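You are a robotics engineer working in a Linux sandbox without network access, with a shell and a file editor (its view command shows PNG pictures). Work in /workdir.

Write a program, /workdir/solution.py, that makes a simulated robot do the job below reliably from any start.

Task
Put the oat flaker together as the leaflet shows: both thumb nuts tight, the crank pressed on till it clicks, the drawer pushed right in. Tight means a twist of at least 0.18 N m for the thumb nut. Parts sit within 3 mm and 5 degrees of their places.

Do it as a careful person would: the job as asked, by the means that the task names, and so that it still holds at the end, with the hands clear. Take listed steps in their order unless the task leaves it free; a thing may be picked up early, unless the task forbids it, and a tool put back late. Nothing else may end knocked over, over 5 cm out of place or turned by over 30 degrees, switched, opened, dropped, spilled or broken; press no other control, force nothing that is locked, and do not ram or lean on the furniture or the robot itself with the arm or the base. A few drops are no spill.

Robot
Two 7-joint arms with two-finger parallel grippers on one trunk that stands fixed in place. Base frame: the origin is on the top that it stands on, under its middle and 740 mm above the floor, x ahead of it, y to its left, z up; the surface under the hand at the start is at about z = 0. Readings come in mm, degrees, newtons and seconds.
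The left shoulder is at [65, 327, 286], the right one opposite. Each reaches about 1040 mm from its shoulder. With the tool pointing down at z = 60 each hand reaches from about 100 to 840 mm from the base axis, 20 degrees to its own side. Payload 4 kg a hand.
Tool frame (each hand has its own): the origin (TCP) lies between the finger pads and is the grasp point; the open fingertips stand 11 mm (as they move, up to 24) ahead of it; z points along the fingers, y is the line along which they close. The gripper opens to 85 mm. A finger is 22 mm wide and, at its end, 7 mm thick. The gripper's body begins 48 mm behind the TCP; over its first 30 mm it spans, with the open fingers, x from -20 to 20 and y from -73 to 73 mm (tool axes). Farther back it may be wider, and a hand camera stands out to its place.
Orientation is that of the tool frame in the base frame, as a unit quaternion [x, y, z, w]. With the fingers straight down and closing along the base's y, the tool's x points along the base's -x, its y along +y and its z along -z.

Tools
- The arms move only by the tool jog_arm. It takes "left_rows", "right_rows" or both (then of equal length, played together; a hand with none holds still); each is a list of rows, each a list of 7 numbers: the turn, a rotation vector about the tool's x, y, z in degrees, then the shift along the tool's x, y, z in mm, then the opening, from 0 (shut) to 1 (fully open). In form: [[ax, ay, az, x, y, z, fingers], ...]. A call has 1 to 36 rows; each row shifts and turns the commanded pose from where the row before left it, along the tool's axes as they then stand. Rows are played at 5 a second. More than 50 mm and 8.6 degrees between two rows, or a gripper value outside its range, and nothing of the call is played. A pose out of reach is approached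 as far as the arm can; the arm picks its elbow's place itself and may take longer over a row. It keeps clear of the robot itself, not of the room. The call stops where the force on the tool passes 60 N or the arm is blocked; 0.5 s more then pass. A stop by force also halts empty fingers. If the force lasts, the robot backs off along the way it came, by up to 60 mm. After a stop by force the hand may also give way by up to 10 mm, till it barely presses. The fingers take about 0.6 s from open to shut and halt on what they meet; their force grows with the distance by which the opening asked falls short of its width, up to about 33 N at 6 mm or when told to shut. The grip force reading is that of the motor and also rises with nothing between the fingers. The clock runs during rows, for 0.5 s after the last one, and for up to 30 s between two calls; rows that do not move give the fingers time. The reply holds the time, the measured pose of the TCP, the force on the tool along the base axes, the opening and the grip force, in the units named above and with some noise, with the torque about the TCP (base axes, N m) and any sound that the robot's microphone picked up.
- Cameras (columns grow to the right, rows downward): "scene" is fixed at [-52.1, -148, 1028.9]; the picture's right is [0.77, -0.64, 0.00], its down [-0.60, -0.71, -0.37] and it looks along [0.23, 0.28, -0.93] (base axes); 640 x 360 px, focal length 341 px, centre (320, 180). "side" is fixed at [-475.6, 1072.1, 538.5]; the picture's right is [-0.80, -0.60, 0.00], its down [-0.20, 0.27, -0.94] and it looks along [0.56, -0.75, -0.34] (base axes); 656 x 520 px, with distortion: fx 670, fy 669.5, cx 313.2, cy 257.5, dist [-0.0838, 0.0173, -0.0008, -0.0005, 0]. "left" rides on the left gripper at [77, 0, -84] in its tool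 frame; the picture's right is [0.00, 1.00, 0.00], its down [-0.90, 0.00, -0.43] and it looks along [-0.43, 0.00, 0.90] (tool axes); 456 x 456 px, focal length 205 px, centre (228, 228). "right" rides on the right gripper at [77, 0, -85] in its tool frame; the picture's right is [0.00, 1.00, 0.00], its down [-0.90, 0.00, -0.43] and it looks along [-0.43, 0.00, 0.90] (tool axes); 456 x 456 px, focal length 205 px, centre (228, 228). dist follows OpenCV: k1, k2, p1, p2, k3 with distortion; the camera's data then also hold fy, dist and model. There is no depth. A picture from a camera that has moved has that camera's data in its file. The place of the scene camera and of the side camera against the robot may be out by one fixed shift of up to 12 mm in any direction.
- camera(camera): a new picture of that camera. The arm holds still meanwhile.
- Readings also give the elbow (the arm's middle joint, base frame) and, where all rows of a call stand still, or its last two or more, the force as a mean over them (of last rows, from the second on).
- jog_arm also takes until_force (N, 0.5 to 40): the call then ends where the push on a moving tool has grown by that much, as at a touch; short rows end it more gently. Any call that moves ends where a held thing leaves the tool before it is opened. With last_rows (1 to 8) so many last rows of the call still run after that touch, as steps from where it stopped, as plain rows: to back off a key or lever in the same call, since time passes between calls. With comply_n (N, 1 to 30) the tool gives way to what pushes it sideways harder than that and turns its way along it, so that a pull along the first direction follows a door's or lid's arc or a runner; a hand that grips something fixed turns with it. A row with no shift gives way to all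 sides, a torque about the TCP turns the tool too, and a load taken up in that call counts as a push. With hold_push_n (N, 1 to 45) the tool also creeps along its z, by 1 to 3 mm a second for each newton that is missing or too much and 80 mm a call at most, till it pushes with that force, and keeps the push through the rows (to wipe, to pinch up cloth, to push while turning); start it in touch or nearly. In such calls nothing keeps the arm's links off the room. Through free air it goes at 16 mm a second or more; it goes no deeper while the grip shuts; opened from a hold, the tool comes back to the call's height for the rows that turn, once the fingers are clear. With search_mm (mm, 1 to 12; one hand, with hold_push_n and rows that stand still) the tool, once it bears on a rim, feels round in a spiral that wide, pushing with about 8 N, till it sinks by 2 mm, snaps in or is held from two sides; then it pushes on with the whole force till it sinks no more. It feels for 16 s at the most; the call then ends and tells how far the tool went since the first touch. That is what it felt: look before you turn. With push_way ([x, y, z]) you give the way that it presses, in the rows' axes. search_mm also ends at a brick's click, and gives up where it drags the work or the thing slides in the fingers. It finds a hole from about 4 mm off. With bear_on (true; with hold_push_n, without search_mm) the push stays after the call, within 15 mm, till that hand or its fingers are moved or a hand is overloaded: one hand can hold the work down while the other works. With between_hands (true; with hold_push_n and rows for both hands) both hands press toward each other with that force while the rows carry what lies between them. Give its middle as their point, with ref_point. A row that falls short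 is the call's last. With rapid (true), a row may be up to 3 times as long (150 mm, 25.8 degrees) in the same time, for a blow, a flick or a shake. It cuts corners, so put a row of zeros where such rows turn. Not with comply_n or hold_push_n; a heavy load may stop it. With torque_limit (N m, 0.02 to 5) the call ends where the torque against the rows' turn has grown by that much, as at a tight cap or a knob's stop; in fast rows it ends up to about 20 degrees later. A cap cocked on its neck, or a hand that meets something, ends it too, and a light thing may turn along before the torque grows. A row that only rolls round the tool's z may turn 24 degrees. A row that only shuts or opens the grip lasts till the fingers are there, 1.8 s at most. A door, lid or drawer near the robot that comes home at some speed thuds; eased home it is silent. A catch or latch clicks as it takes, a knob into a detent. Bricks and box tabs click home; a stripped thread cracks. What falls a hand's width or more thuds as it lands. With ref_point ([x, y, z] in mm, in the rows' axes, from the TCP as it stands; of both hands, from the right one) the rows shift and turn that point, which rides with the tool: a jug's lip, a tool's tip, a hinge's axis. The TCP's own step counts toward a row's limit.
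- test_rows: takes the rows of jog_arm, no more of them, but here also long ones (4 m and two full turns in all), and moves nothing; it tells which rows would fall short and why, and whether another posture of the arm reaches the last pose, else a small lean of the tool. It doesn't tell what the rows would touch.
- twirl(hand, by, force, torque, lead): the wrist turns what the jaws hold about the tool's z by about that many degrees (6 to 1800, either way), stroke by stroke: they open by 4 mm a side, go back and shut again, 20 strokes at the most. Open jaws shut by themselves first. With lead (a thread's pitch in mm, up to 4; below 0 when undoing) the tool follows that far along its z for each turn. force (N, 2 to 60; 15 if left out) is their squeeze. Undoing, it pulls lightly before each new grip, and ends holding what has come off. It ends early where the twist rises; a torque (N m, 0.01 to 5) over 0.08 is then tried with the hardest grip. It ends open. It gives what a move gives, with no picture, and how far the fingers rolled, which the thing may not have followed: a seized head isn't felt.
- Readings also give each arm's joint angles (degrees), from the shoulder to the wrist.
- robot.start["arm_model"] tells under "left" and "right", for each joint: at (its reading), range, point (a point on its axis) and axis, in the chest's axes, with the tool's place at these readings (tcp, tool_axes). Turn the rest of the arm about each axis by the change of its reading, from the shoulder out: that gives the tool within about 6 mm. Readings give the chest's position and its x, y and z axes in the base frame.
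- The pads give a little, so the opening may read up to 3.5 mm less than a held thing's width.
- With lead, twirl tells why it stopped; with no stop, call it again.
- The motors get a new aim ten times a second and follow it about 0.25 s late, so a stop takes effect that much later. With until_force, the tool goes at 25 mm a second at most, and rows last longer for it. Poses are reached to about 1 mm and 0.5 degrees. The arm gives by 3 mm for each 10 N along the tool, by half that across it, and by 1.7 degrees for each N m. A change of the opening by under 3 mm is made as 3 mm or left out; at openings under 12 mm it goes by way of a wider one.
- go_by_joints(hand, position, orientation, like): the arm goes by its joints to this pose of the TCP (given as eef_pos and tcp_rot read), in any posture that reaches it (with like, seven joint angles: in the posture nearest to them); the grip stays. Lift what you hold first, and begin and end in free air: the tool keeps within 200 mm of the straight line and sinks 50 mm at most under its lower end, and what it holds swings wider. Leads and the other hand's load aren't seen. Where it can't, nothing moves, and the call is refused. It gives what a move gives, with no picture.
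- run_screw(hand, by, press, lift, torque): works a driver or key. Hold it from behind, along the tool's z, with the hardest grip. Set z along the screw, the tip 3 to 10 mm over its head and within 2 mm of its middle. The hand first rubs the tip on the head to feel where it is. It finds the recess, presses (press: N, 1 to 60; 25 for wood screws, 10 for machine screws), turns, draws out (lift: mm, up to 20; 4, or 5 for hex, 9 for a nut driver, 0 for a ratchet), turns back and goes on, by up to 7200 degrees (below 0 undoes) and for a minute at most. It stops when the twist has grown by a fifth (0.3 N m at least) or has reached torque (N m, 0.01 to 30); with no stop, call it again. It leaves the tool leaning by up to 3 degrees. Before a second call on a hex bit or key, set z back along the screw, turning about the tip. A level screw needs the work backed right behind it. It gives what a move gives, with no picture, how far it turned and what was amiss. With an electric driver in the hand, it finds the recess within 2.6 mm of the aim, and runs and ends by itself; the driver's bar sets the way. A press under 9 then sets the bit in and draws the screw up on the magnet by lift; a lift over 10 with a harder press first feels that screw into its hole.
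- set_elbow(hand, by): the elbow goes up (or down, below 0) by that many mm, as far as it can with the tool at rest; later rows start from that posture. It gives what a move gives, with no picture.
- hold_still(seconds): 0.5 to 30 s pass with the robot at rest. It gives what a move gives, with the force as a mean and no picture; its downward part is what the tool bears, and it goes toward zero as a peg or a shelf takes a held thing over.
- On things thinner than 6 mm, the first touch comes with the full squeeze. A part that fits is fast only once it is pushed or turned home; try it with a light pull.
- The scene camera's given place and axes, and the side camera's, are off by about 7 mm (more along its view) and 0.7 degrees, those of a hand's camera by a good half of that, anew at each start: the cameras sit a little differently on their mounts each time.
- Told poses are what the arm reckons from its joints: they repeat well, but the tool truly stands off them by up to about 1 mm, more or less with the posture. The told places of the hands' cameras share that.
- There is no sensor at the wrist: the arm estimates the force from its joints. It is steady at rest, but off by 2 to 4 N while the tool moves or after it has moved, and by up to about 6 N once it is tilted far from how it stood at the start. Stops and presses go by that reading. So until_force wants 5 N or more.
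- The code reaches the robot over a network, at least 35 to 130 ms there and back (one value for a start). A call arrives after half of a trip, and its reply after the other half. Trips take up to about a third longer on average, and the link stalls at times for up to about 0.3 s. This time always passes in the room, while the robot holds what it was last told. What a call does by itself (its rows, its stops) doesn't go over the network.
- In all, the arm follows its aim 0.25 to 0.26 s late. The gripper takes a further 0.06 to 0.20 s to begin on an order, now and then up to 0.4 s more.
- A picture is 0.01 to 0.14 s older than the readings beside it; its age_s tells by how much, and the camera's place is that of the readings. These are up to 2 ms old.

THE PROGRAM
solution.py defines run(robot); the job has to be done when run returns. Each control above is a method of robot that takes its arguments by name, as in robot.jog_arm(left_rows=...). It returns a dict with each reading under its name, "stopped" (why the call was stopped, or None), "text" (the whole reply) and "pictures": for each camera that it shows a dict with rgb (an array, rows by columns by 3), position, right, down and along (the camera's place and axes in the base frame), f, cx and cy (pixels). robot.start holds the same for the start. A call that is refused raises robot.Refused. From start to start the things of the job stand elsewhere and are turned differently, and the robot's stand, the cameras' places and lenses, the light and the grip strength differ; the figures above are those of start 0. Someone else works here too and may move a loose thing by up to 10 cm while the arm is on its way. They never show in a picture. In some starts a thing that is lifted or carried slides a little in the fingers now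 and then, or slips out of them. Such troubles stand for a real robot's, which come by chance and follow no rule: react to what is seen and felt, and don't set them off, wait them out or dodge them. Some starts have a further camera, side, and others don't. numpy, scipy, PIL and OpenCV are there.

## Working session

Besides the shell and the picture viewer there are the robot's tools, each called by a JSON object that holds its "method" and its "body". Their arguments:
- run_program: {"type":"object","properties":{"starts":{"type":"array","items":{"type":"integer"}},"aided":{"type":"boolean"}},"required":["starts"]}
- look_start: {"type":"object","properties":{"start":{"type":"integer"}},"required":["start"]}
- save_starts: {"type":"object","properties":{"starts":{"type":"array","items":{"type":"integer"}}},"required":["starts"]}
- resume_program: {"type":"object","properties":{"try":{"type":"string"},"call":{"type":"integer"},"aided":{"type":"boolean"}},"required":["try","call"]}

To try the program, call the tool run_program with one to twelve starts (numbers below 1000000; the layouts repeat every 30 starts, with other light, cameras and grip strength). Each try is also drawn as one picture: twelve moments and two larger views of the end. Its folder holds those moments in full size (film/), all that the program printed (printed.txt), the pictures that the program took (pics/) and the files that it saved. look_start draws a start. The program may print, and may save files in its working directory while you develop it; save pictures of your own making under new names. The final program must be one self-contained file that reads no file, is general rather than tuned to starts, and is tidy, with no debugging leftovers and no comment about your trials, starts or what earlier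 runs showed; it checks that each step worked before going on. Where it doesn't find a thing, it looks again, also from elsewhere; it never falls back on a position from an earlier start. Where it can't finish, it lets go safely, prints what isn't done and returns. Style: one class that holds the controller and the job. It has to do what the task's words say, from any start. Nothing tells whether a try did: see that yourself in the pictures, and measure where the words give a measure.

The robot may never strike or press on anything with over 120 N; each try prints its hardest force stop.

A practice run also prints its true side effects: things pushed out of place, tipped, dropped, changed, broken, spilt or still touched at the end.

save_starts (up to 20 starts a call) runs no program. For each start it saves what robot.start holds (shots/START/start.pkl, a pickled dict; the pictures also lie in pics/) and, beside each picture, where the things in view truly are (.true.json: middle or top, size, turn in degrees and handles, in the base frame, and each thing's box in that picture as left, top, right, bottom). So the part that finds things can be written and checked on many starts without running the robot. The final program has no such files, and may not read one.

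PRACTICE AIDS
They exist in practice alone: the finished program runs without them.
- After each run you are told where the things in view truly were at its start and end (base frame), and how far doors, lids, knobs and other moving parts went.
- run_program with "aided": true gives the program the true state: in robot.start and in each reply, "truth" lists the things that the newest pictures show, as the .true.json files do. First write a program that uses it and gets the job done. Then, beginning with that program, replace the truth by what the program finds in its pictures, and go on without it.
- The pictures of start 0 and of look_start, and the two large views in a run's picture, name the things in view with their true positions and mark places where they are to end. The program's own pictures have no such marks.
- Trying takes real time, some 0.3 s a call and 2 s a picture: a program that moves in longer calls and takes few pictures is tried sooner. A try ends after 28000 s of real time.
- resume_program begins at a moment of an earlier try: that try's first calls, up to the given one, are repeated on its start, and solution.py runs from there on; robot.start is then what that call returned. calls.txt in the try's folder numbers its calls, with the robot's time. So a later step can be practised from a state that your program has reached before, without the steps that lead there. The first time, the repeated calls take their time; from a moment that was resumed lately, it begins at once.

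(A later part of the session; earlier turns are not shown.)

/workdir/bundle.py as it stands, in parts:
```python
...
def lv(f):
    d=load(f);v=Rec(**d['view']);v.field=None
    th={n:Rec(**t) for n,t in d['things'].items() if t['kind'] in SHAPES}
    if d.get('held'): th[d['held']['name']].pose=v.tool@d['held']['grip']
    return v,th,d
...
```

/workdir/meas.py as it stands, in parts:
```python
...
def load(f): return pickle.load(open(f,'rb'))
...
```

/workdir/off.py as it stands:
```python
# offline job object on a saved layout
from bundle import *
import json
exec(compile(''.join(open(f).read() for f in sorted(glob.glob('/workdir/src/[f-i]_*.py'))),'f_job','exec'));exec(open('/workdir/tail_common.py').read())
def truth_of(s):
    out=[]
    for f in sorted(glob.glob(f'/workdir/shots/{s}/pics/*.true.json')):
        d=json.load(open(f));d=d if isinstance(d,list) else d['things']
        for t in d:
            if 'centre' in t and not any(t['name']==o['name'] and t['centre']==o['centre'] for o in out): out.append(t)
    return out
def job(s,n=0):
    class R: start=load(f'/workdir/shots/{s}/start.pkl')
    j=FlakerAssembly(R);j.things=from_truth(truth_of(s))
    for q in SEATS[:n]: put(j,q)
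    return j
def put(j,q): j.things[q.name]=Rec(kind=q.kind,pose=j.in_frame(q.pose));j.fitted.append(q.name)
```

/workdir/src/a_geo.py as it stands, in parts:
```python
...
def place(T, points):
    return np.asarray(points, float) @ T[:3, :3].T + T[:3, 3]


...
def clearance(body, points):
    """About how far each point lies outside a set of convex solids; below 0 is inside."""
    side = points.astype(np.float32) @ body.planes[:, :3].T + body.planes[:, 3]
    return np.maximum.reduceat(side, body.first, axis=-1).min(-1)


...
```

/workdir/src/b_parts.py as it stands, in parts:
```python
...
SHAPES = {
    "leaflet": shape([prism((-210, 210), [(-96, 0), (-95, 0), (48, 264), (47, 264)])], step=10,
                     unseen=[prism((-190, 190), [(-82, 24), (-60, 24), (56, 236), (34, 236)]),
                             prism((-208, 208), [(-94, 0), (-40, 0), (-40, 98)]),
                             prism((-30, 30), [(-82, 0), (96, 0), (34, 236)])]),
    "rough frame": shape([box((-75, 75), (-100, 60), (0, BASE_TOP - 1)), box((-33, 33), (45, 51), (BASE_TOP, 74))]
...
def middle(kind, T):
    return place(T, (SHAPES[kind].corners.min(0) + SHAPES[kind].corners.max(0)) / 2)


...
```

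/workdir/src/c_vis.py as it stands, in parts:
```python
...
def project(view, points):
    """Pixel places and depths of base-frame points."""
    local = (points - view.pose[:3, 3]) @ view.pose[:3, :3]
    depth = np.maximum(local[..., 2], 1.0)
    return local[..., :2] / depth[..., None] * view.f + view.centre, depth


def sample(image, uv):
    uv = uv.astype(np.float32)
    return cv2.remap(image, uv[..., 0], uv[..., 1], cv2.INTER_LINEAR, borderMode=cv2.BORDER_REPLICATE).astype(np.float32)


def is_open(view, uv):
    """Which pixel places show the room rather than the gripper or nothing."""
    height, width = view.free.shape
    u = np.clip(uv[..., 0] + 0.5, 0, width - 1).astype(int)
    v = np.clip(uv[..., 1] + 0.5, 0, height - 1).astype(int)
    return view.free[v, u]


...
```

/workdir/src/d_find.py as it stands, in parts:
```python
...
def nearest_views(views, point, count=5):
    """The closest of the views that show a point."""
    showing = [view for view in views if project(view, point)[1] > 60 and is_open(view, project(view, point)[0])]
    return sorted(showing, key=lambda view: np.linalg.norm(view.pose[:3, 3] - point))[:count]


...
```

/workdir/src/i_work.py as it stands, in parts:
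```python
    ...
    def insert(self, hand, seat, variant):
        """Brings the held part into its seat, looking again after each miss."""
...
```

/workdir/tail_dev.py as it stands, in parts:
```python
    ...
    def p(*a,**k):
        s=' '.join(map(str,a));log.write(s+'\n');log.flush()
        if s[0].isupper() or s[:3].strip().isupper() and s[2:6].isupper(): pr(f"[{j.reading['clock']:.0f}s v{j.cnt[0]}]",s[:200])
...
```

View /workdir/runs/035_start79/film/07_364s.png

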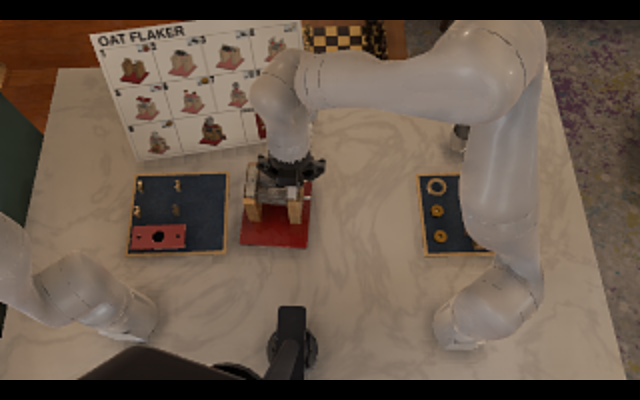

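```bash
cd /workdir && grep -n "" runs/035_start79/log.txt | sed -n 76,135p | cut -c1-200; grep -h "seat cover" runs/03[2-5]_*/log.txt | cut -c1-120
```

```text
76:  held [ 0.16 -0.11 -0.22 -0.17  0.02  0.03] 0.84 93 [v63] err [-1.5  0.7 -1.3] tilt 0.1/0
77:  frame [ 0.11  0.16  0.17 -0.01  0.   -0.01] 0.75 346 [v63] err [-0.2 -0.  -0.4] tilt 0.1/0
78:  insert left 15.3 off [ 0.51  1.02 15.34] [ 1.  -0.3  0.6] True
79:  search: stopped in row 3 (right hand): it sank and bears again, or is held from two sides; the commanded pose is now the measured one [-1.59  0.42  6.54 -0.06 -0.08 -0.05] [ 1.  -1.   0.7]
80:  frame [-0.39 -0.15 -0.06 -0.06  0.07  0.09] 0.81 307 [v64] err [-0.5 -0.1 -0.4] tilt 0.2/0
81:  seat left nut [ 0.02  0.04 -7.03] 0.66 144 [v64] err [-0.7  0.4 -0.7] tilt 0.9/0
82:  frame [ 0.06  0.22  0.16 -0.04 -0.01 -0.  ] 0.73 364 [v65] err [-0.5  0.1 -0.3] tilt 0.1/0
83:  twirl None 720.0 [  82.3   36.1   39.    89.   -24.8   64.  -156.8]
84:  twirl None 1440.0 [  82.1   36.3   39.3   89.1  -25.5   64.  -156.8]
85:  twirl the twist at the wrist rose to the torque asked for 2120.0 [  80.8   36.3   36.3   88.5  -23.    63.6 -125.8]
86:  twirl the twist at the wrist rose to the torque asked for 2122.0 [  83.2   36.6   40.3   89.7  -25.5   63.3 -139.9]
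87:  frame [-0.16  0.07 -0.44  0.03  0.13  0.09] 0.67 278 [v66] err [-0.5  0.1 -0.7] tilt 0.3/0
88:  seat left nut [ 0.   -0.03 -0.49] 0.76 143 [v66] err [-0.3  0.7  0.4] tilt 0.8/0
89:== plan right nut [('right', 1.6, -20), None] 631.1
90:  lying right nut [-0.01 -0.59  0.    0.07  0.   -0.01] 0.67 of 0.73 [v68] err [-0.2  0.1 -0.1] tilt 0.4/0
91:picked right nut right lean -20 width 28.1 [ 19.5  34.6  21.5 134.7 -21.5  35.2  20.8]
92:  held [-1.05  0.01  0.73 -0.24 -0.36  0.08] 0.9 106 [v69] err [-0.5 -0.1 -0.2] tilt 0.7/1
93:  frame [ 0.39 -0.43  0.81 -0.07  0.03 -0.05] 0.76 361 [v69] err [-0.  -0.2  0.1] tilt 0.3/0
94:  held [-0.95 -0.27  1.17 -0.23  0.11  0.09] 0.88 103 [v70] err [-2.7 -0.1 -0.7] tilt 0.3/0
95:  frame [ 0.13  0.39  0.02 -0.04  0.09  0.05] 0.75 348 [v70] err [0.2 0.2 0.2] tilt 0.4/0
96:  held [ 0.31  0.03  0.32 -0.07 -0.11  0.03] 0.84 105 [v71] err [-2.5  0.1 -1.2] tilt 0.7/0
97:  frame [ 0.08 -0.35 -0.26 -0.04 -0.04  0.03] 0.79 347 [v71] err [ 0.2 -0.1 -0.1] tilt 0.4/0
98:  insert left 15.2 off [-0.4  -0.01 15.16] [ 1.6 -1.2  1.7] True
99:  search: stopped in row 3 (right hand): it sank and bears again, or is held from two sides; the commanded pose is now the measured one [-2.5   0.29  6.46 -0.03 -0.1  -0.12] [ 1.5 -0.4  0.9]
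100:  frame [-0.06 -0.19  0.01 -0.03 -0.1   0.01] 0.76 333 [v72] err [ 0.  -0.2 -0.1] tilt 0.3/0
101:  seat right nut [-0.02  0.   -7.5 ] 0.69 144 [v72] err [-0.5  0.6  0.1] tilt 0.3/0
102:  frame [ 0.21  0.12  0.02  0.   -0.12 -0.16] 0.69 286 [v73] err [ 0.1 -0.  -0.1] tilt 0.2/0
103:  twirl None 720.0 [  80.9   27.4   40.5  103.4  -21.6   56.9 -151.3]
104:  twirl None 1440.0 [  80.9   28.3   41.   103.   -22.3   57.5 -150.3]
105:  twirl None 2160.0 [  81.1   28.7   41.1  103.2  -22.5   57.1 -150.5]
106:  twirl the twist at the wrist rose to the torque asked for 2171.0 [  85.2   29.8   47.1  103.8  -25.6   57.7 -169.7]
107:  twirl the twist at the wrist rose to the torque asked for 2172.0 [ 53.5  24.5   0.6 102.9  -0.1  52.4 -15.9]
108:  frame [ 0.12 -0.16 -0.27 -0.   -0.18  0.02] 0.71 315 [v74] err [-0.  -0.2 -0.5] tilt 0.2/0
109:  seat right nut [ 0.   -0.01 -0.71] 0.54 143 [v74] err [-1.   0.6  1.1] tilt 0.3/0
110:== plan hopper [('right', 0.4, 0), None] 881.0
111:  lying hopper [ 0.18  1.44  0.18  0.26 -0.17  0.01] 0.62 of 0.54 [v76] err [-0.2  0.8  0.1] tilt 0.4/0
112:picked hopper right lean 0 width 57.5 [ 17.8  37.3  34.3 110.9 -31.7  41.1 -80.7]
113:  held [ 0.75  0.06 -0.52  0.05  0.38 -0.  ] 0.65 228 [v77] err [0.4 0.3 0.6] tilt 0.5/0
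114:  frame [-0.18  0.02  0.1   0.03  0.03  0.06] 0.67 290 [v77] err [-0.2 -0.2 -0.4] tilt 0.1/0
115:  held [ 0.08 -0.02 -0.22 -0.14  0.03  0.  ] 0.68 227 [v78] err [0.5 0.3 0.9] tilt 0.4/0
116:  frame [-0.01  0.1   0.29 -0.01  0.01 -0.04] 0.74 273 [v78] err [-0.2 -0.1 -0.1] tilt 0.1/0
117:  insert left 0.4 off [0.06 0.35 0.4 ] [ 0.3 -1.1  4.6] False
118:  frame [-0.02 -0.08 -0.14  0.06 -0.02  0.  ] 0.71 297 [v79] err [-0.2 -0.3 -0.2] tilt 0.1/0
119:  seat hopper [ 0.61  0.07 -0.  ] 0.69 275 [v79] err [-0.3 -0.   0.4] tilt 0.1/0
120:== plan crank [('right', 1.4, 10), None] 912.5
121:  lying crank [-0.1  -0.24  0.18  0.17  0.29  0.37] 0.62 of 0.55 [v81] err [-0.7 -0.7 -0.3] tilt 90.4/90
122:picked crank right lean 10 width 4.9 [  19.2   40.9   43.6  123.8  -37.    41.  -126.3]
123:  held [ 0.07 -0.04 -0.18 -0.12  0.04  0.34] 0.82 79 [v82] err [-0.  -0.4 -0.1] tilt 90.3/90
124:  frame [0.97 0.79 0.36 0.27 0.14 0.16] 0.71 312 [v82] err [0.9 0.1 0.2] tilt 0.2/0
125:  held [ 0.31 -0.27  0.23  0.06  0.03 -0.06] 0.79 85 [v83] err [-0.4 -0.6 -1. ] tilt 90.3/90
126:  frame [-0.11 -0.22 -0.3   0.   -0.02  0.03] 0.69 338 [v83] err [ 0.8 -0.1 -0.1] tilt 0.2/0
127:  insert left 0.0 off [-0.7  -0.04 -0.35] [-1.5 -0.4 -1.8] True
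128:  press [2.6 0.2 0.  0. ] [-1.7 -3.3 -0.8] 4.9 37.2 [ 0.    0.2   0.1  -0.21  0.   -0.09]
129:  press [6.42 0.5  0.1  0.  ] [-2.6 -7.1  0.1] 4.9 37.2 [ 0.1   0.5   0.2  -0.42  0.   -0.18]
130:  press [8.13 0.7  0.   0.  ] [-3.5 -8.8  0.6] 4.9 37.2 [ 0.1   0.7   0.2  -0.68  0.   -0.16]
131:  press [11.13  0.91  0.1   0.  ] [ -3.8 -11.8   1.5] 4.9 37.2 [ 0.4   0.9   0.6  -1.    0.01 -0.29]
132:  press [14.34  1.31  0.1   0.  ] [ -4.7 -15.    2.2] 4.9 36.8 [ 0.5   1.3   0.7  -1.36  0.12 -0.32]
133:  sound ['heard: snap'] snap
134:  press [17.17  1.71  0.51 -0.1 ] [ -6.1 -17.8   1.4] 4.9 36.8 [ 0.5   1.7   0.3  -1.08  0.11 -0.7 ]
135:  relaxed [-1.  -0.7 -2.8] [ 2.  -2.6 -2.1]
  seat cover [-0.25 -0.4   0.79] 0.8 255 [v57] err [-0.2 -0.8 -1.4] tilt 0.3/0
  seat cover [-0.31  0.19  0.09] 0.78 251 [v64] err [-0.2 -0.3  0.5] tilt 0.7/0
  seat cover [-0.34 -0.48  0.48] 0.77 254 [v68] err [-0.5  0.4 -1.2] tilt 0.7/0
  seat cover [0.37 0.16 0.29] 0.82 253 [v71] err [ 1.   0.9 -0.3] tilt 0.2/0
  seat cover [-0.45 -0.9   0.48] 0.73 252 [v58] err [ 0.5 -0.3 -0.8] tilt 0.5/0
  seat cover [-0.65  0.62 -0.02] 0.78 255 [v72] err [-0.1  0.7 -1.2] tilt 0.8/0
  seat cover [-0.27 -0.06  0.45] 0.82 253 [v57] err [ 0.3 -0.3  0. ] tilt 0.3/0
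  seat cover [ 0.25 -0.15  0.61] 0.84 254 [v57] err [-0.4 -0.4 -0.9] tilt 0.4/0
  seat cover [-0.49 -0.44  1.75] 0.75 248 [v60] err [ 0.2 -0.1 -1.9] tilt 0.8/0
  seat cover [ 1.48 -0.12  0.38] 0.88 241 [v57] err [ 0.9  3.8 -2.8] tilt 0.3/0
  seat cover [ 0.62 -0.49  1.81] 0.74 223 [v57] err [ 0.4 -0.2 -2.1] tilt 0.8/0
  seat cover [ 0.54 -0.29  0.43] 0.82 253 [v58] err [ 0.3 -0.6  0.3] tilt 0.3/0
  seat cover [-0.    0.27  2.11] 0.79 224 [v59] err [-0.4 -1.3 -2. ] tilt 0.9/0
  seat cover [ 0.75 -0.64  0.81] 0.74 221 [v58] err [-0.3 -0.  -1.7] tilt 0.7/0
  seat cover [0.   0.43 0.63] 0.76 255 [v57] err [-0.  -1.3 -1. ] tilt 0.3/0
  seat cover [-1.11  0.21  1.08] 0.84 220 [v58] err [ 0.1  0.3 -1.3] tilt 0.2/0
  seat cover [-1.59  0.27  1.68] 0.87 219 [v57] err [ 0.2 -0.2 -1.9] tilt 0.7/0
  seat cover [-0.05 -0.78  0.4 ] 0.77 252 [v59] err [ 0.7 -2.  -1.2] tilt 0.6/0
  seat cover [-0.2  -0.66  0.23] 0.78 254 [v70] err [ 0.4 -0.  -1.6] tilt 0.4/0
  seat cover [-0.59  0.4   0.72] 0.84 225 [v93] err [-0.5  0.3 -0.4] tilt 0.8/0
  seat cover [ 0.28 -0.47 -0.31] 0.66 226 [v58] err [ 0.4  0.6 -0.8] tilt 1.1/0
  seat cover [0.27 0.07 0.5 ] 0.7 253 [v61] err [ 0.2 -0.1  0.8] tilt 0.3/0
  seat cover [ 1.23 -0.37  1.68] 0.51 246 [v59] err [-0.7  1.9  1.8] tilt 0.6/8
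  seat cover [-0.16 -0.39  0.08] 0.75 253 [v60] err [-0.3  0.1 -1.8] tilt 0.1/0
  seat cover [ 0.59 -0.13  0.12] 0.83 254 [v68] err [ 0.  -1.1 -1.9] tilt 0.2/0
  seat cover [-0.87  0.03 -0.17] 0.68 253 [v64] err [-0.3  0.7 -0.6] tilt 0.5/0
  seat cover [ 0.29 -0.96  0.07] 0.75 253 [v57] err [ 0.4  0.  -1.2] tilt 0.4/0
  seat cover [ 0.45 -0.18  1.86] 0.76 223 [v61] err [ 0.5  0.1 -0. ] tilt 1.2/0
```

```bash
cd /workdir && grep -n "" runs/035_start84/log.txt | sed -n '/plan right nut/,$p' | cut -c1-170 | head -90; python ov.py tmp/a.png 3 1 runs/035_start84/v0{76,78,79,80,94,95}.pkl
```

```text
97:== plan right nut [('right', 0.9, -10), None] 752.7
98:  lying right nut [ 0.73  0.72  0.9  -0.26  0.3   6.15] 0.58 of 0.6 [v77] err [ 0.5  0.6 -0.2] tilt 0.4/0
99:picked right nut right lean -10 width 28.1 [ 21.4  31.   -3.8 134.    5.1  25.3  -3.2]
100:Setback with the right nut: the right nut slipped out of the fingers
101:  stock other board 0.66 [v81] err [  0.1  -1.  -11.9] tilt 0.2/0
102:  stock hopper 0.55 [v81] err [-0.8  0.1 -0.3] tilt 0.2/0
103:  stock crank 0.5 [v81] err [-0.1  0.7  0.5] tilt 90.1/90
104:  stock right nut 0.44 [v81] err [ 30.5 -14.5 -14.6] tilt 0.1/90
105:  stock one board 0.79 [v93] err [ -0.9   0.6 -19.6] tilt 0.5/0
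106:  stock other board 0.61 [v93] err [ -0.   -1.1 -12.2] tilt 0.3/0
107:  stock drawer 0.61 [v93] err [ 0.2 -0.1 -1.1] tilt 0.3/0
108:  stock hopper 0.54 [v93] err [-0.7  0.2 -0.4] tilt 0.1/0
109:  stock crank 0.49 [v93] err [-0.5  0.  -0.3] tilt 90.0/90
110:  stock right nut 0.42 [v93] err [ 30.5 -14.4 -14.5] tilt 0.1/90
111:  BOARD DROPPED
112:  stock other board 0.6 [v97] err [ -1.2  -0.7 -11.6] tilt 0.9/0
113:  stock drawer 0.56 [v97] err [ 0.2 -0.4 -0.7] tilt 0.4/0
114:  stock crank 0.49 [v97] err [-0.7  0.1 -0.1] tilt 89.8/90
115:  stock right nut 0.45 [v97] err [ 30.4 -14.6 -15.2] tilt 0.1/90
116:Setback with the right nut: the right nut is nowhere to be seen
117:  stock one board 0.78 [v109] err [ -1.1   0.5 -19.6] tilt 0.5/0
118:  stock other board 0.66 [v109] err [ -1.2  -1.5 -12.3] tilt 0.5/0
119:  stock drawer 0.53 [v109] err [ 0.2 -0.7 -1. ] tilt 0.2/0
120:  stock hopper 0.51 [v109] err [ 0.2  0.3 -0.2] tilt 0.5/0
121:  stock crank 0.53 [v109] err [-0.8 -0.4 -1.3] tilt 89.6/90
122:  stock right nut 0.41 [v109] err [ 30.9 -14.8 -15.7] tilt 0.2/90
123:  BOARD DROPPED
124:  stock other board 0.6 [v113] err [ -1.4  -1.7 -11.4] tilt 1.0/0
125:  stock drawer 0.6 [v113] err [-0.3 -0.5 -1.7] tilt 0.0/0
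126:  stock crank 0.5 [v113] err [-0.9 -0.8 -1. ] tilt 89.3/90
127:  stock right nut 0.47 [v113] err [ 30.4 -14.7 -15.2] tilt 0.1/90
128:  BOARD DROPPED
129:== plan right nut [('right', 0.6, -10), None] 1021.9
130:  lying right nut [ 0.56  0.57  0.35 -0.18  0.05 -5.99] 0.33 of 0.47 [v115] err [ 30.9 -14.1 -14.9] tilt 0.1/90
131:Setback with the right nut: the right nut is not where it was
132:  stock other board 0.6 [v119] err [ -1.2  -1.6 -11.5] tilt 0.9/0
133:  stock drawer 0.6 [v119] err [ 0.1 -0.4 -1.2] tilt 0.1/0
134:  stock crank 0.49 [v119] err [-0.7 -0.7 -0.8] tilt 89.2/90
135:  stock right nut 0.45 [v119] err [ 30.5 -14.8 -14.7] tilt 0.2/90
136:  stock one board 0.84 [v131] err [ -0.1   0.1 -19.8] tilt 0.5/0
137:  stock other board 0.62 [v131] err [ -0.7  -1.7 -12.1] tilt 0.7/0
138:  stock drawer 0.58 [v131] err [-0.  -0.5 -1.3] tilt 0.1/0
139:  stock hopper 0.47 [v131] err [-0.7 -0.5 -0.5] tilt 0.6/0
140:  stock crank 0.51 [v131] err [-0.7 -0.7 -0.9] tilt 89.2/90
141:  stock right nut 0.43 [v131] err [ 30.5 -14.8 -14.8] tilt 0.2/90
142:  BOARD DROPPED
143:  stock other board 0.59 [v135] err [ -1.   -1.7 -11.4] tilt 1.1/0
144:  stock drawer 0.6 [v135] err [ 0.3 -0.3 -1.1] tilt 0.1/0
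145:  stock crank 0.52 [v135] err [-0.5 -0.3 -0.4] tilt 88.9/90
146:  stock right nut 0.46 [v135] err [ 30.6 -14.5 -15.1] tilt 0.2/90
147:  BOARD DROPPED
148:== plan right nut [('right', 0.6, -10), None] 1222.9
149:  lying right nut [ 0.11  0.38  1.01 -0.36  0.18 -0.05] 0.37 of 0.46 [v137] err [ 30.8 -14.1 -14.1] tilt 0.3/90
150:Setback with the right nut: the right hand met something
151:  stock other board 0.59 [v141] err [ -1.1  -1.7 -11.6] tilt 1.0/0
152:  stock drawer 0.62 [v141] err [ 0.1 -0.5 -1.5] tilt 0.1/0
153:  stock crank 0.51 [v141] err [-0.6  0.2  0.1] tilt 89.9/90
154:  stock right nut 0.4 [v141] err [-0.3 -0.7  0.1] tilt 89.9/90
155:  stock one board 0.81 [v153] err [ -1.    0.6 -19.7] tilt 0.6/0
156:  stock other board 0.6 [v153] err [ -0.3  -1.8 -12.1] tilt 0.8/0
157:  stock drawer 0.59 [v153] err [-0.2 -0.7 -1.8] tilt 0.1/0
158:  stock hopper 0.51 [v153] err [-0.8 -0.3 -0.3] tilt 1.3/0
159:  stock crank 0.48 [v153] err [-0.5 -0.4 -0.4] tilt 89.5/90
160:  stock right nut 0.41 [v153] err [   8.3  267.  -129.5] tilt 0.1/0
161:  stock one board 0.83 [v157] err [ -1.3  -0.2 -19.3] tilt 0.4/0
162:  stock right nut 0.37 [v157] err [  14.8  262.6 -126. ] tilt 90.2/0
163:Setback with the right nut: the right nut is nowhere to be seen
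164:  stock one board 0.76 [v169] err [ -1.2   0.4 -19.7] tilt 0.5/0
165:  stock other board 0.66 [v169] err [ -1.   -1.2 -12.6] tilt 0.7/0
166:  stock drawer 0.57 [v169] err [ 0.2 -0.3 -0.9] tilt 0.5/0
167:  stock hopper 0.53 [v169] err [-0.  -0.1 -0.6] tilt 0.7/0
168:  stock crank 0.52 [v169] err [-0.5  0.5 -0.2] tilt 89.4/90
169:  stock right nut 0.42 [v169] err [   9.6  180.7 -126.6] tilt 90.0/0
170:  stock one board 0.83 [v173] err [ -1.    0.2 -19.7] tilt 0.4/0
171:  stock right nut 0.41 [v173] err [   7.   178.1 -126.2] tilt 90.1/0
172:Setback with the right nut: the right nut is nowhere to be seen
173:  stock one board 0.84 [v185] err [ -0.2   0.4 -19.7] tilt 0.5/0
174:  stock other board 0.67 [v185] err [ -1.5  -1.3 -13.7] tilt 1.1/0
175:  stock drawer 0.54 [v185] err [-0.2 -0.8 -1.6] tilt 0.7/0
176:  stock hopper 0.52 [v185] err [-0.1  0.  -0.9] tilt 0.1/0
177:  stock crank 0.5 [v185] err [-0.4 -0.8 -1. ] tilt 89.7/90
178:  stock right nut 0.41 [v185] err [ -52.1  188.9 -126.8] tilt 90.2/0
179:  stock one board 0.86 [v189] err [ -0.5  -0.  -19.8] tilt 0.1/0
180:  stock right nut 0.39 [v189] err [   3.1  180.  -124.9] tilt 89.9/0
181:Setback with the right nut: the right nut is nowhere to be seen
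182:  stock one board 0.8 [v201] err [ -0.9   0.4 -19.8] tilt 0.5/0
183:  stock other board 0.67 [v201] err [ -0.5  -1.7 -12.3] tilt 0.5/0
184:  stock drawer 0.58 [v201] err [-0.1 -0.6 -2.3] tilt 0.3/0
185:  stock hopper 0.51 [v201] err [-0.  -0.1 -1. ] tilt 0.3/0
186:  stock crank 0.54 [v201] err [-0.4 -0.7 -0.8] tilt 89.7/90
```

View /workdir/tmp/a.png

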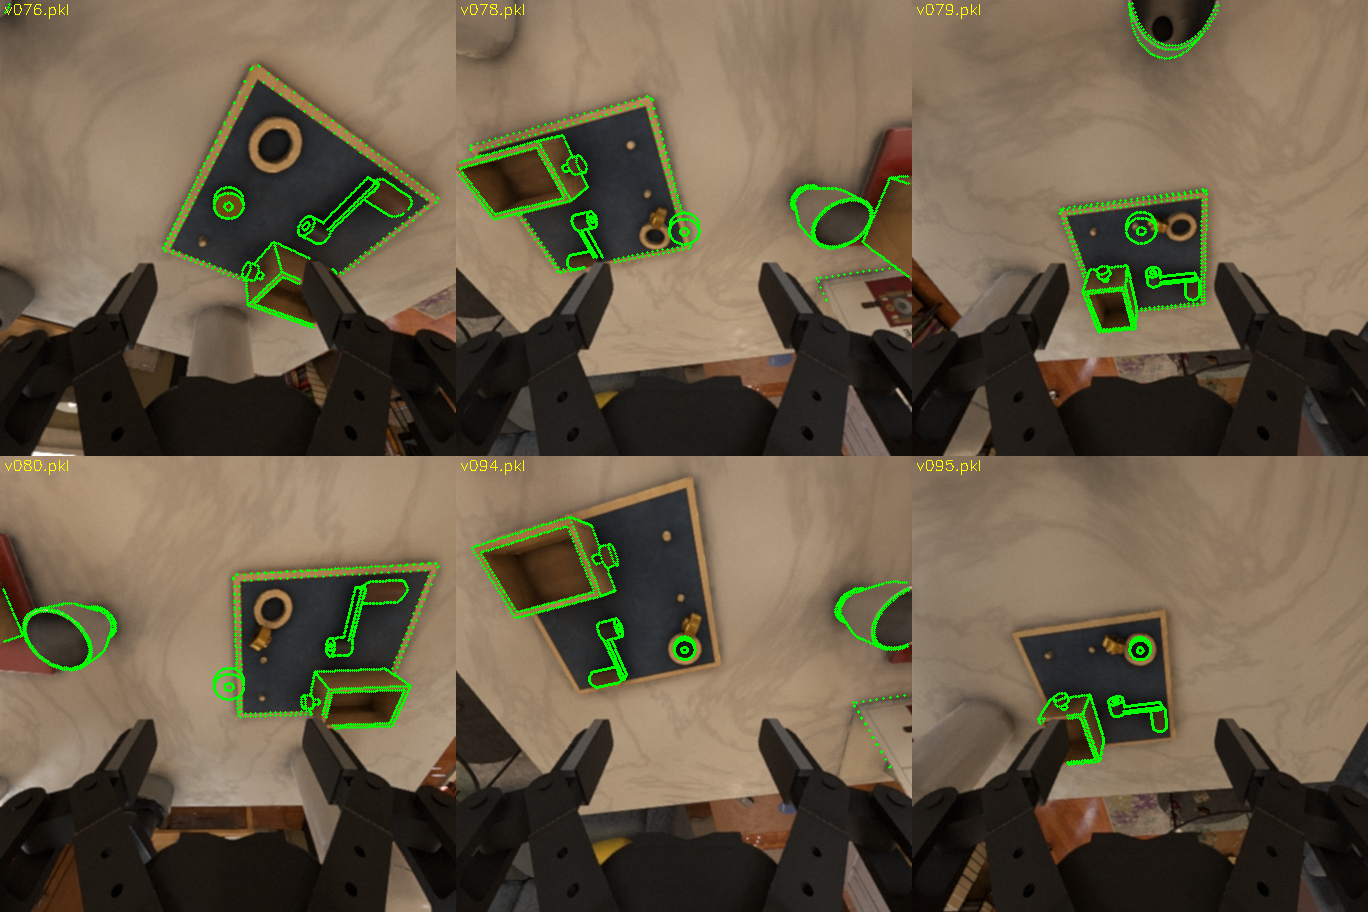

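```bash
cd /workdir && cat crop.py | head -30; cat > tmp/z.py <<'E'
import sys;sys.path.insert(0,'/workdir')
from bundle import *
import pickle
from PIL import Image
ims=[]
for n in (78,79,80,81,94,95,96,97,114,115,136,137):
    d=pickle.load(open(f'/workdir/runs/035_start84/v{n:03d}.pkl','rb'));v=Rec(**d['view'])
    t=[t for t in d['truth'] if t['name']=='thumb nut' and t['centre'][2]<50][0]
    uv,dep=project(v,np.array(t['centre'],float));h=30*v.f/dep
    M=np.array([[150/h,0,150-uv[0]*150/h],[0,150/h,150-uv[1]*150/h]])
    ims.append(cv2.warpAffine(cv2.convertScaleAbs(v.image,alpha=1.5),M,(300,300),flags=cv2.INTER_CUBIC));print(n,t,dep)
Image.fromarray(np.vstack([np.hstack(ims[i:i+4]) for i in (0,4,8)])).save('/workdir/tmp/a.png')
E
python tmp/z.py
```

```text
# crop.py name size out files... : crops round a thing, upright, raw on top and overlay below
from bundle import *
def crops(name,files,size=230,form=None,T=None,pad=1.15):
    top,bot=[],[]
    for f in files:
        v,th,d=lv(f);t=th[name];P=t.pose if T is None else T
        uv=project(v,corners(t.kind,P))[0];c=(uv.max(0)+uv.min(0))/2;r=np.ptp(uv,axis=0).max()/2*pad+4;k=size/2/r
        M=np.array([[-k,0,size/2+k*c[0]],[0,-k,size/2+k*c[1]]])
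        im=cv2.warpAffine(v.image,M,(size,size),flags=cv2.INTER_CUBIC);im=np.clip(im*190/np.percentile(im,97),0,255).astype(np.uint8)[:,:,::-1].copy()
        top.append(im.copy())
        for u in edges_in_view(form or SHAPES[t.kind],P,v)[1]: cv2.circle(im,tuple(int(round(x*8)) for x in M@np.r_[u,1]),7,(0,255,0),-1,cv2.LINE_AA,3)
        bot.append(im)
    return np.vstack([np.hstack(top),np.hstack(bot)])
78 {'name': 'thumb nut', 'centre': [307.0, -230.0, 22.0], 'size': [28.0, 28.0, 17.0], 'yaw': -36.0, 'tilt': 90, 'foot_top_z': [3.0, 41.0]} 266.9646255115243
79 {'name': 'thumb nut', 'centre': [307.0, -230.0, 22.0], 'size': [28.0, 28.0, 17.0], 'yaw': -36.0, 'tilt': 90, 'foot_top_z': [3.0, 41.0]} 272.59337882608804
80 {'name': 'thumb nut', 'centre': [307.0, -230.0, 22.0], 'size': [28.0, 28.0, 17.0], 'yaw': -36.0, 'tilt': 90, 'foot_top_z': [3.0, 41.0]} 244.2497097379086
81 {'name': 'thumb nut', 'centre': [307.0, -230.0, 22.0], 'size': [28.0, 28.0, 17.0], 'yaw': -36.0, 'tilt': 90, 'foot_top_z': [3.0, 41.0]} 234.46676398333975
94 {'name': 'thumb nut', 'centre': [307.0, -230.0, 22.0], 'size': [28.0, 28.0, 17.0], 'yaw': -36.0, 'tilt': 90, 'foot_top_z': [3.0, 41.0]} 244.36367993187534
95 {'name': 'thumb nut', 'centre': [307.0, -230.0, 22.0], 'size': [28.0, 28.0, 17.0], 'yaw': -36.0, 'tilt': 90, 'foot_top_z': [3.0, 41.0]} 257.67269350557666
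96 {'name': 'thumb nut', 'centre': [307.0, -230.0, 22.0], 'size': [28.0, 28.0, 17.0], 'yaw': -36.0, 'tilt': 90, 'foot_top_z': [3.0, 41.0]} 278.6065773805489
97 {'name': 'thumb nut', 'centre': [307.0, -230.0, 22.0], 'size': [28.0, 28.0, 17.0], 'yaw': -36.0, 'tilt': 90, 'foot_top_z': [3.0, 41.0]} 267.93483525145996
114 {'name': 'thumb nut', 'centre': [307.0, -230.0, 22.0], 'size': [28.0, 28.0, 17.0], 'yaw': -36.0, 'tilt': 90, 'foot_top_z': [3.0, 41.0]} 188.20939274296094
115 {'name': 'thumb nut', 'centre': [307.0, -230.0, 22.0], 'size': [28.0, 28.0, 17.0], 'yaw': -36.0, 'tilt': 90, 'foot_top_z': [3.0, 41.0]} 155.79537803854873
136 {'name': 'thumb nut', 'centre': [307.0, -230.0, 22.0], 'size': [28.0, 28.0, 17.0], 'yaw': -36.0, 'tilt': 90, 'foot_top_z': [3.0, 41.0]} 192.32682480430816
137 {'name': 'thumb nut', 'centre': [307.0, -230.0, 22.0], 'size': [28.0, 28.0, 17.0], 'yaw': -36.0, 'tilt': 90, 'foot_top_z': [3.0, 41.0]} 160.02972886450652
```

View /workdir/tmp/a.png

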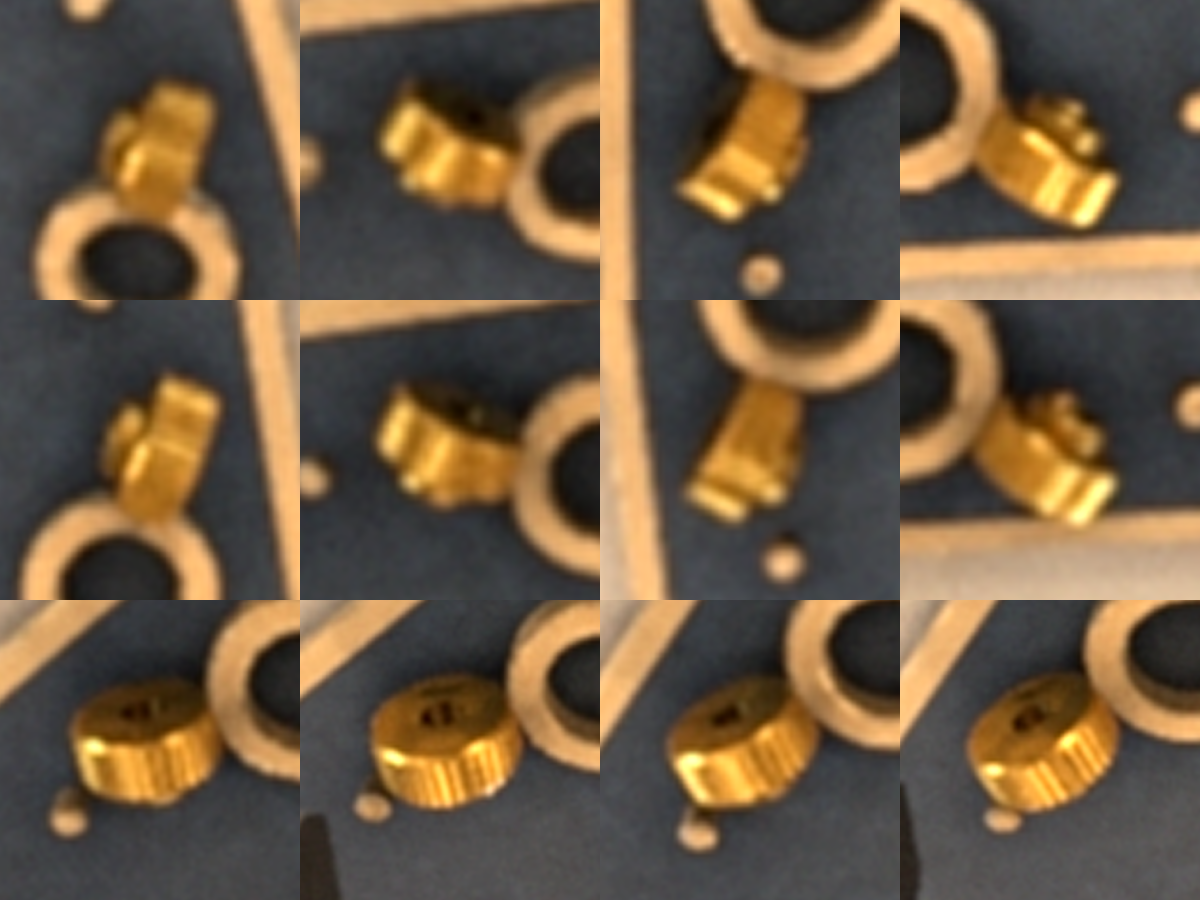

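```bash
cd /workdir && cat bundle.py | head -20; cat t10.py; cat > t15.py <<'E'
# colour statistics of the parts
from bundle import *
import collections
def core(kind):
    c=middle(kind,np.eye(4));p=np.vstack([c+k*(SHAPES[kind].points-c) for k in (0.6,0.75,0.9)])
    return p[clearance(SHAPES[kind].body,p)<0]
CORE={k:core(k) for k in SHAPES}
def tint(kind,T,views):
    px=[]
    for v in views:
        uv=project(v,place(T,CORE[kind]))[0];uv=uv[is_open(v,uv)]
        if len(uv): px.append(sample(v.image,uv[None])[0])
    l=np.log(np.vstack(px)+12)
    return np.median(np.c_[l[:,0]-l[:,1],l[:,2]-l[:,1],l.mean(1)],0)
if __name__=='__main__':
  for run in sys.argv[1:]:
    fs=sorted(glob.glob(f'runs/{run}/v*.pkl'));_,th,d=lv(fs[33])
    vs=[lv(f)[0] for f in fs[:32]]
    for v in vs: v.pose=v.told@d['mounts'][v.hand]
    print(run,[np.median(np.vstack([v.image[v.free] for v in vs[:12] if v.hand==h]),0) for h in('left','right')])
    for n,t in th.items():
        if t.kind in('board','leaflet','frame','long roller'): continue
        c=middle(t.kind,t.pose);out=[]
        for sub in (vs,vs[:6],vs[6:12]):
            nv=nearest_views(sub,c,5 if sub is vs else 3);out.append(tint(t.kind,t.pose,nv) if nv else np.nan*X)
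        print(f'  {n:13s}',out[0],out[1]-out[0],out[2]-out[0])
E
python t15.py 035_start84 035_start76 035_start88 034_start95 032_start73
```

```text
from dev import *
import inspect
def lv(f):
    d=load(f);v=Rec(**d['view']);v.field=None
    th={n:Rec(**t) for n,t in d['things'].items() if t['kind'] in SHAPES}
    if d.get('held'): th[d['held']['name']].pose=v.tool@d['held']['grip']
    return v,th,d
def defaults(f): return {k:p.default for k,p in inspect.signature(f).parameters.items()}
def bundle(make,par,groups,fixed=(),reaches=(2,1.5,1.5,1.2,1,1),sig=1.0):
    """groups: Rec(views,T,spread,axes,which)"""
    names=[k for k in par if k not in fixed];p0=dict(par);par=dict(par);n=len(names)
    for reach in reaches:
        N=np.eye(n)/sig**2;b=np.array([p0[k]-par[k] for k in names])/sig**2;sc=[]
        forms={}
        for g in groups:
            if g.which not in forms: forms[g.which]=[make(which=g.which,**par)]+[make(which=g.which,**{**par,k:par[k]+0.1}) for k in names]
            F=forms[g.which]
            r=fit(F[0],g.T,g.views,g.spread,(reach,reach),g.others,g.axes);g.T=r.pose;sc.append(r.score)
            A=[];O=[];W=[]
            for v in g.views:
# offline stock on a run's first views
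from off import *
import resource
def mk(run,upto=32,first=1):
    vs=[lv(f'{run}/v{i:03d}.pkl') for i in range(first,upto+1)];d=vs[-1][2]
    j=job(int(run.split('start')[1])%30);j.things=vs[-1][1];j.fitted=d['fitted']
    truth={}
    for v in vs:
        for t in v[2]['truth']:
            if 'centre' in t: truth[t['name'],tuple(np.round(np.array(t['centre'])/20))]=t
    truth=list(truth.values())
    def error(k,T):
        c=place(T,CENTRE.get(k,(0,0,0)));ts=[t for t in truth if KIND.get(t['name'],t['name'])==k]
        return min(((c-t['centre']).round(1) for t in ts),key=np.linalg.norm) if ts else None
    j.error=error
    views=[v[0] for v in vs]
    for v in views: v.pose=v.told@d['mounts'][v.hand]
    return j,views
if __name__=='__main__':
    import builtins
    s0=search
    def search(kind,chart,floors,known,guesses=()):
        f=s0(kind,chart,floors,known,guesses)
        print('   ',kind,[(round(s.score,2),s.count,int(np.linalg.norm(j.error(kind,s.pose)[:2]))) for s in f[:7]]);return f
    FlakerAssembly.take_stock.__globals__['search']=search
    for run in sys.argv[1:]:
        j,views=mk(run);t0=time.time();j.take_stock(views);print(run,time.time()-t0,resource.getrusage(0).ru_maxrss//1024,'MB')
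035_start84 [array([145., 121.,  98.]), array([138., 116.,  93.])]
  drawer        [ 0.33 -0.48  4.4 ] [ 0.   -0.01 -0.08] [nan nan nan]
  hopper        [ 0.14 -0.16  4.31] [-0.01 -0.01 -0.12] [0.   0.   0.23]
  cover         [ 0.84 -0.15  4.19] [nan nan nan] [ 0.01 -0.01  0.03]
  short roller  [ 0.16 -0.15  4.51] [nan nan nan] [-0.    0.   -0.04]
  crank         [ 0.15 -0.15  3.79] [-0.    0.01  0.04] [nan nan nan]
  left block    [ 0.13 -0.16  5.11] [nan nan nan] [-0.    0.01  0.08]
  right block   [ 0.14 -0.2   5.05] [nan nan nan] [0.   0.01 0.06]
  left nut      [ 0.38 -0.9   4.38] [-0.01  0.01  0.05] [-0.04  0.13  0.52]
  right nut     [ 0.38 -0.91  4.35] [-0.    0.01  0.06] [-0.02  0.09  0.37]
035_start76 [array([154., 130., 108.]), array([136., 119., 100.])]
  drawer        [ 0.33 -0.46  4.29] [-0.01  0.02 -0.02] [nan nan nan]
  hopper        [ 0.13 -0.14  4.65] [-0.   -0.   -0.12] [0.   0.   0.05]
  cover         [ 0.65 -0.15  4.31] [nan nan nan] [ 0.28 -0.02 -0.1 ]
  short roller  [ 0.15 -0.13  4.63] [nan nan nan] [-0.   -0.   -0.07]
  crank         [ 0.13 -0.13  3.73] [ 0.01 -0.01 -0.05] [nan nan nan]
  left block    [ 0.13 -0.16  5.19] [nan nan nan] [-0.    0.    0.01]
  right block   [ 0.12 -0.14  5.18] [-0.01  0.   -0.08] [0.   0.   0.04]
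  left nut      [ 0.38 -0.9   4.23] [0.01 0.   0.05] [nan nan nan]
  right nut     [ 0.36 -0.87  4.34] [ 0.01  0.01 -0.01] [-0.07  0.11 -0.52]
035_start88 [array([140., 116.,  95.]), array([147., 123., 101.])]
  drawer        [ 0.38 -0.51  4.22] [-0.    0.01 -0.04] [nan nan nan]
  hopper        [ 0.15 -0.15  4.69] [ 0.    0.   -0.27] [ 0.   -0.01 -0.11]
  cover         [ 0.93 -0.21  3.98] [nan nan nan] [ 0.06 -0.01 -0.04]
  short roller  [ 0.15 -0.14  4.44] [nan nan nan] [-0.01  0.02 -0.01]
  crank         [ 0.19 -0.18  3.56] [-0.    0.02  0.02] [nan nan nan]
  left block    [ 0.1  -0.11  5.16] [ 0.02 -0.01 -0.26] [ 0.   -0.01  0.05]
  right block   [ 0.11 -0.12  5.1 ] [nan nan nan] [ 0.   -0.    0.04]
  left nut      [ 0.42 -0.91  4.23] [ 0.01 -0.01  0.08] [nan nan nan]
  right nut     [ 0.4  -0.9   4.11] [0.01 0.02 0.13] [nan nan nan]
034_start95 [array([141., 117.,  99.]), array([149., 128., 110.])]
  drawer        [ 0.34 -0.44  4.39] [ 0.   -0.   -0.07] [nan nan nan]
  hopper        [ 0.15 -0.15  4.3 ] [ 0.   -0.   -0.17] [nan nan nan]
  cover         [ 0.91 -0.15  4.08] [nan nan nan] [ 0.05 -0.02 -0.08]
  short roller  [ 0.15 -0.12  4.47] [nan nan nan] [ 0.    0.01 -0.04]
  crank         [ 0.14 -0.11  3.76] [-0.01  0.01  0.06] [nan nan nan]
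  left block    [ 0.09 -0.08  5.16] [ 0.02 -0.03 -0.24] [ 0.   -0.    0.08]
  right block   [ 0.13 -0.12  5.  ] [nan nan nan] [0.   0.   0.05]
  left nut      [ 0.37 -0.86  4.41] [0.01 0.01 0.03] [ 0.01 -0.    0.24]
  right nut     [ 0.37 -0.84  4.38] [ 0.01 -0.01  0.01] [nan nan nan]
032_start73 [array([148., 128., 102.]), array([132., 117.,  93.])]
  drawer        [ 0.31 -0.5   4.34] [ 0.   -0.01 -0.04] [nan nan nan]
  hopper        [ 0.13 -0.2   4.25] [ 0.   -0.01 -0.12] [nan nan nan]
  cover         [ 0.87 -0.2   4.11] [nan nan nan] [ 0.05 -0.02 -0.02]
  short roller  [ 0.13 -0.17  4.51] [nan nan nan] [-0.01  0.02 -0.  ]
  crank         [ 0.12 -0.15  3.76] [ 0.    0.01 -0.  ] [nan nan nan]
  left block    [ 0.09 -0.14  5.21] [-0.01  0.01 -0.03] [-0.    0.    0.09]
  right block   [ 0.09 -0.15  4.85] [nan nan nan] [ 0.01 -0.01  0.03]
  left nut      [ 0.34 -0.84  4.34] [-0.01  0.04  0.09] [-0.02 -0.06  0.37]
  right nut     [ 0.35 -0.89  4.3 ] [-0.01  0.04  0.04] [-0.01 -0.    0.17]
```

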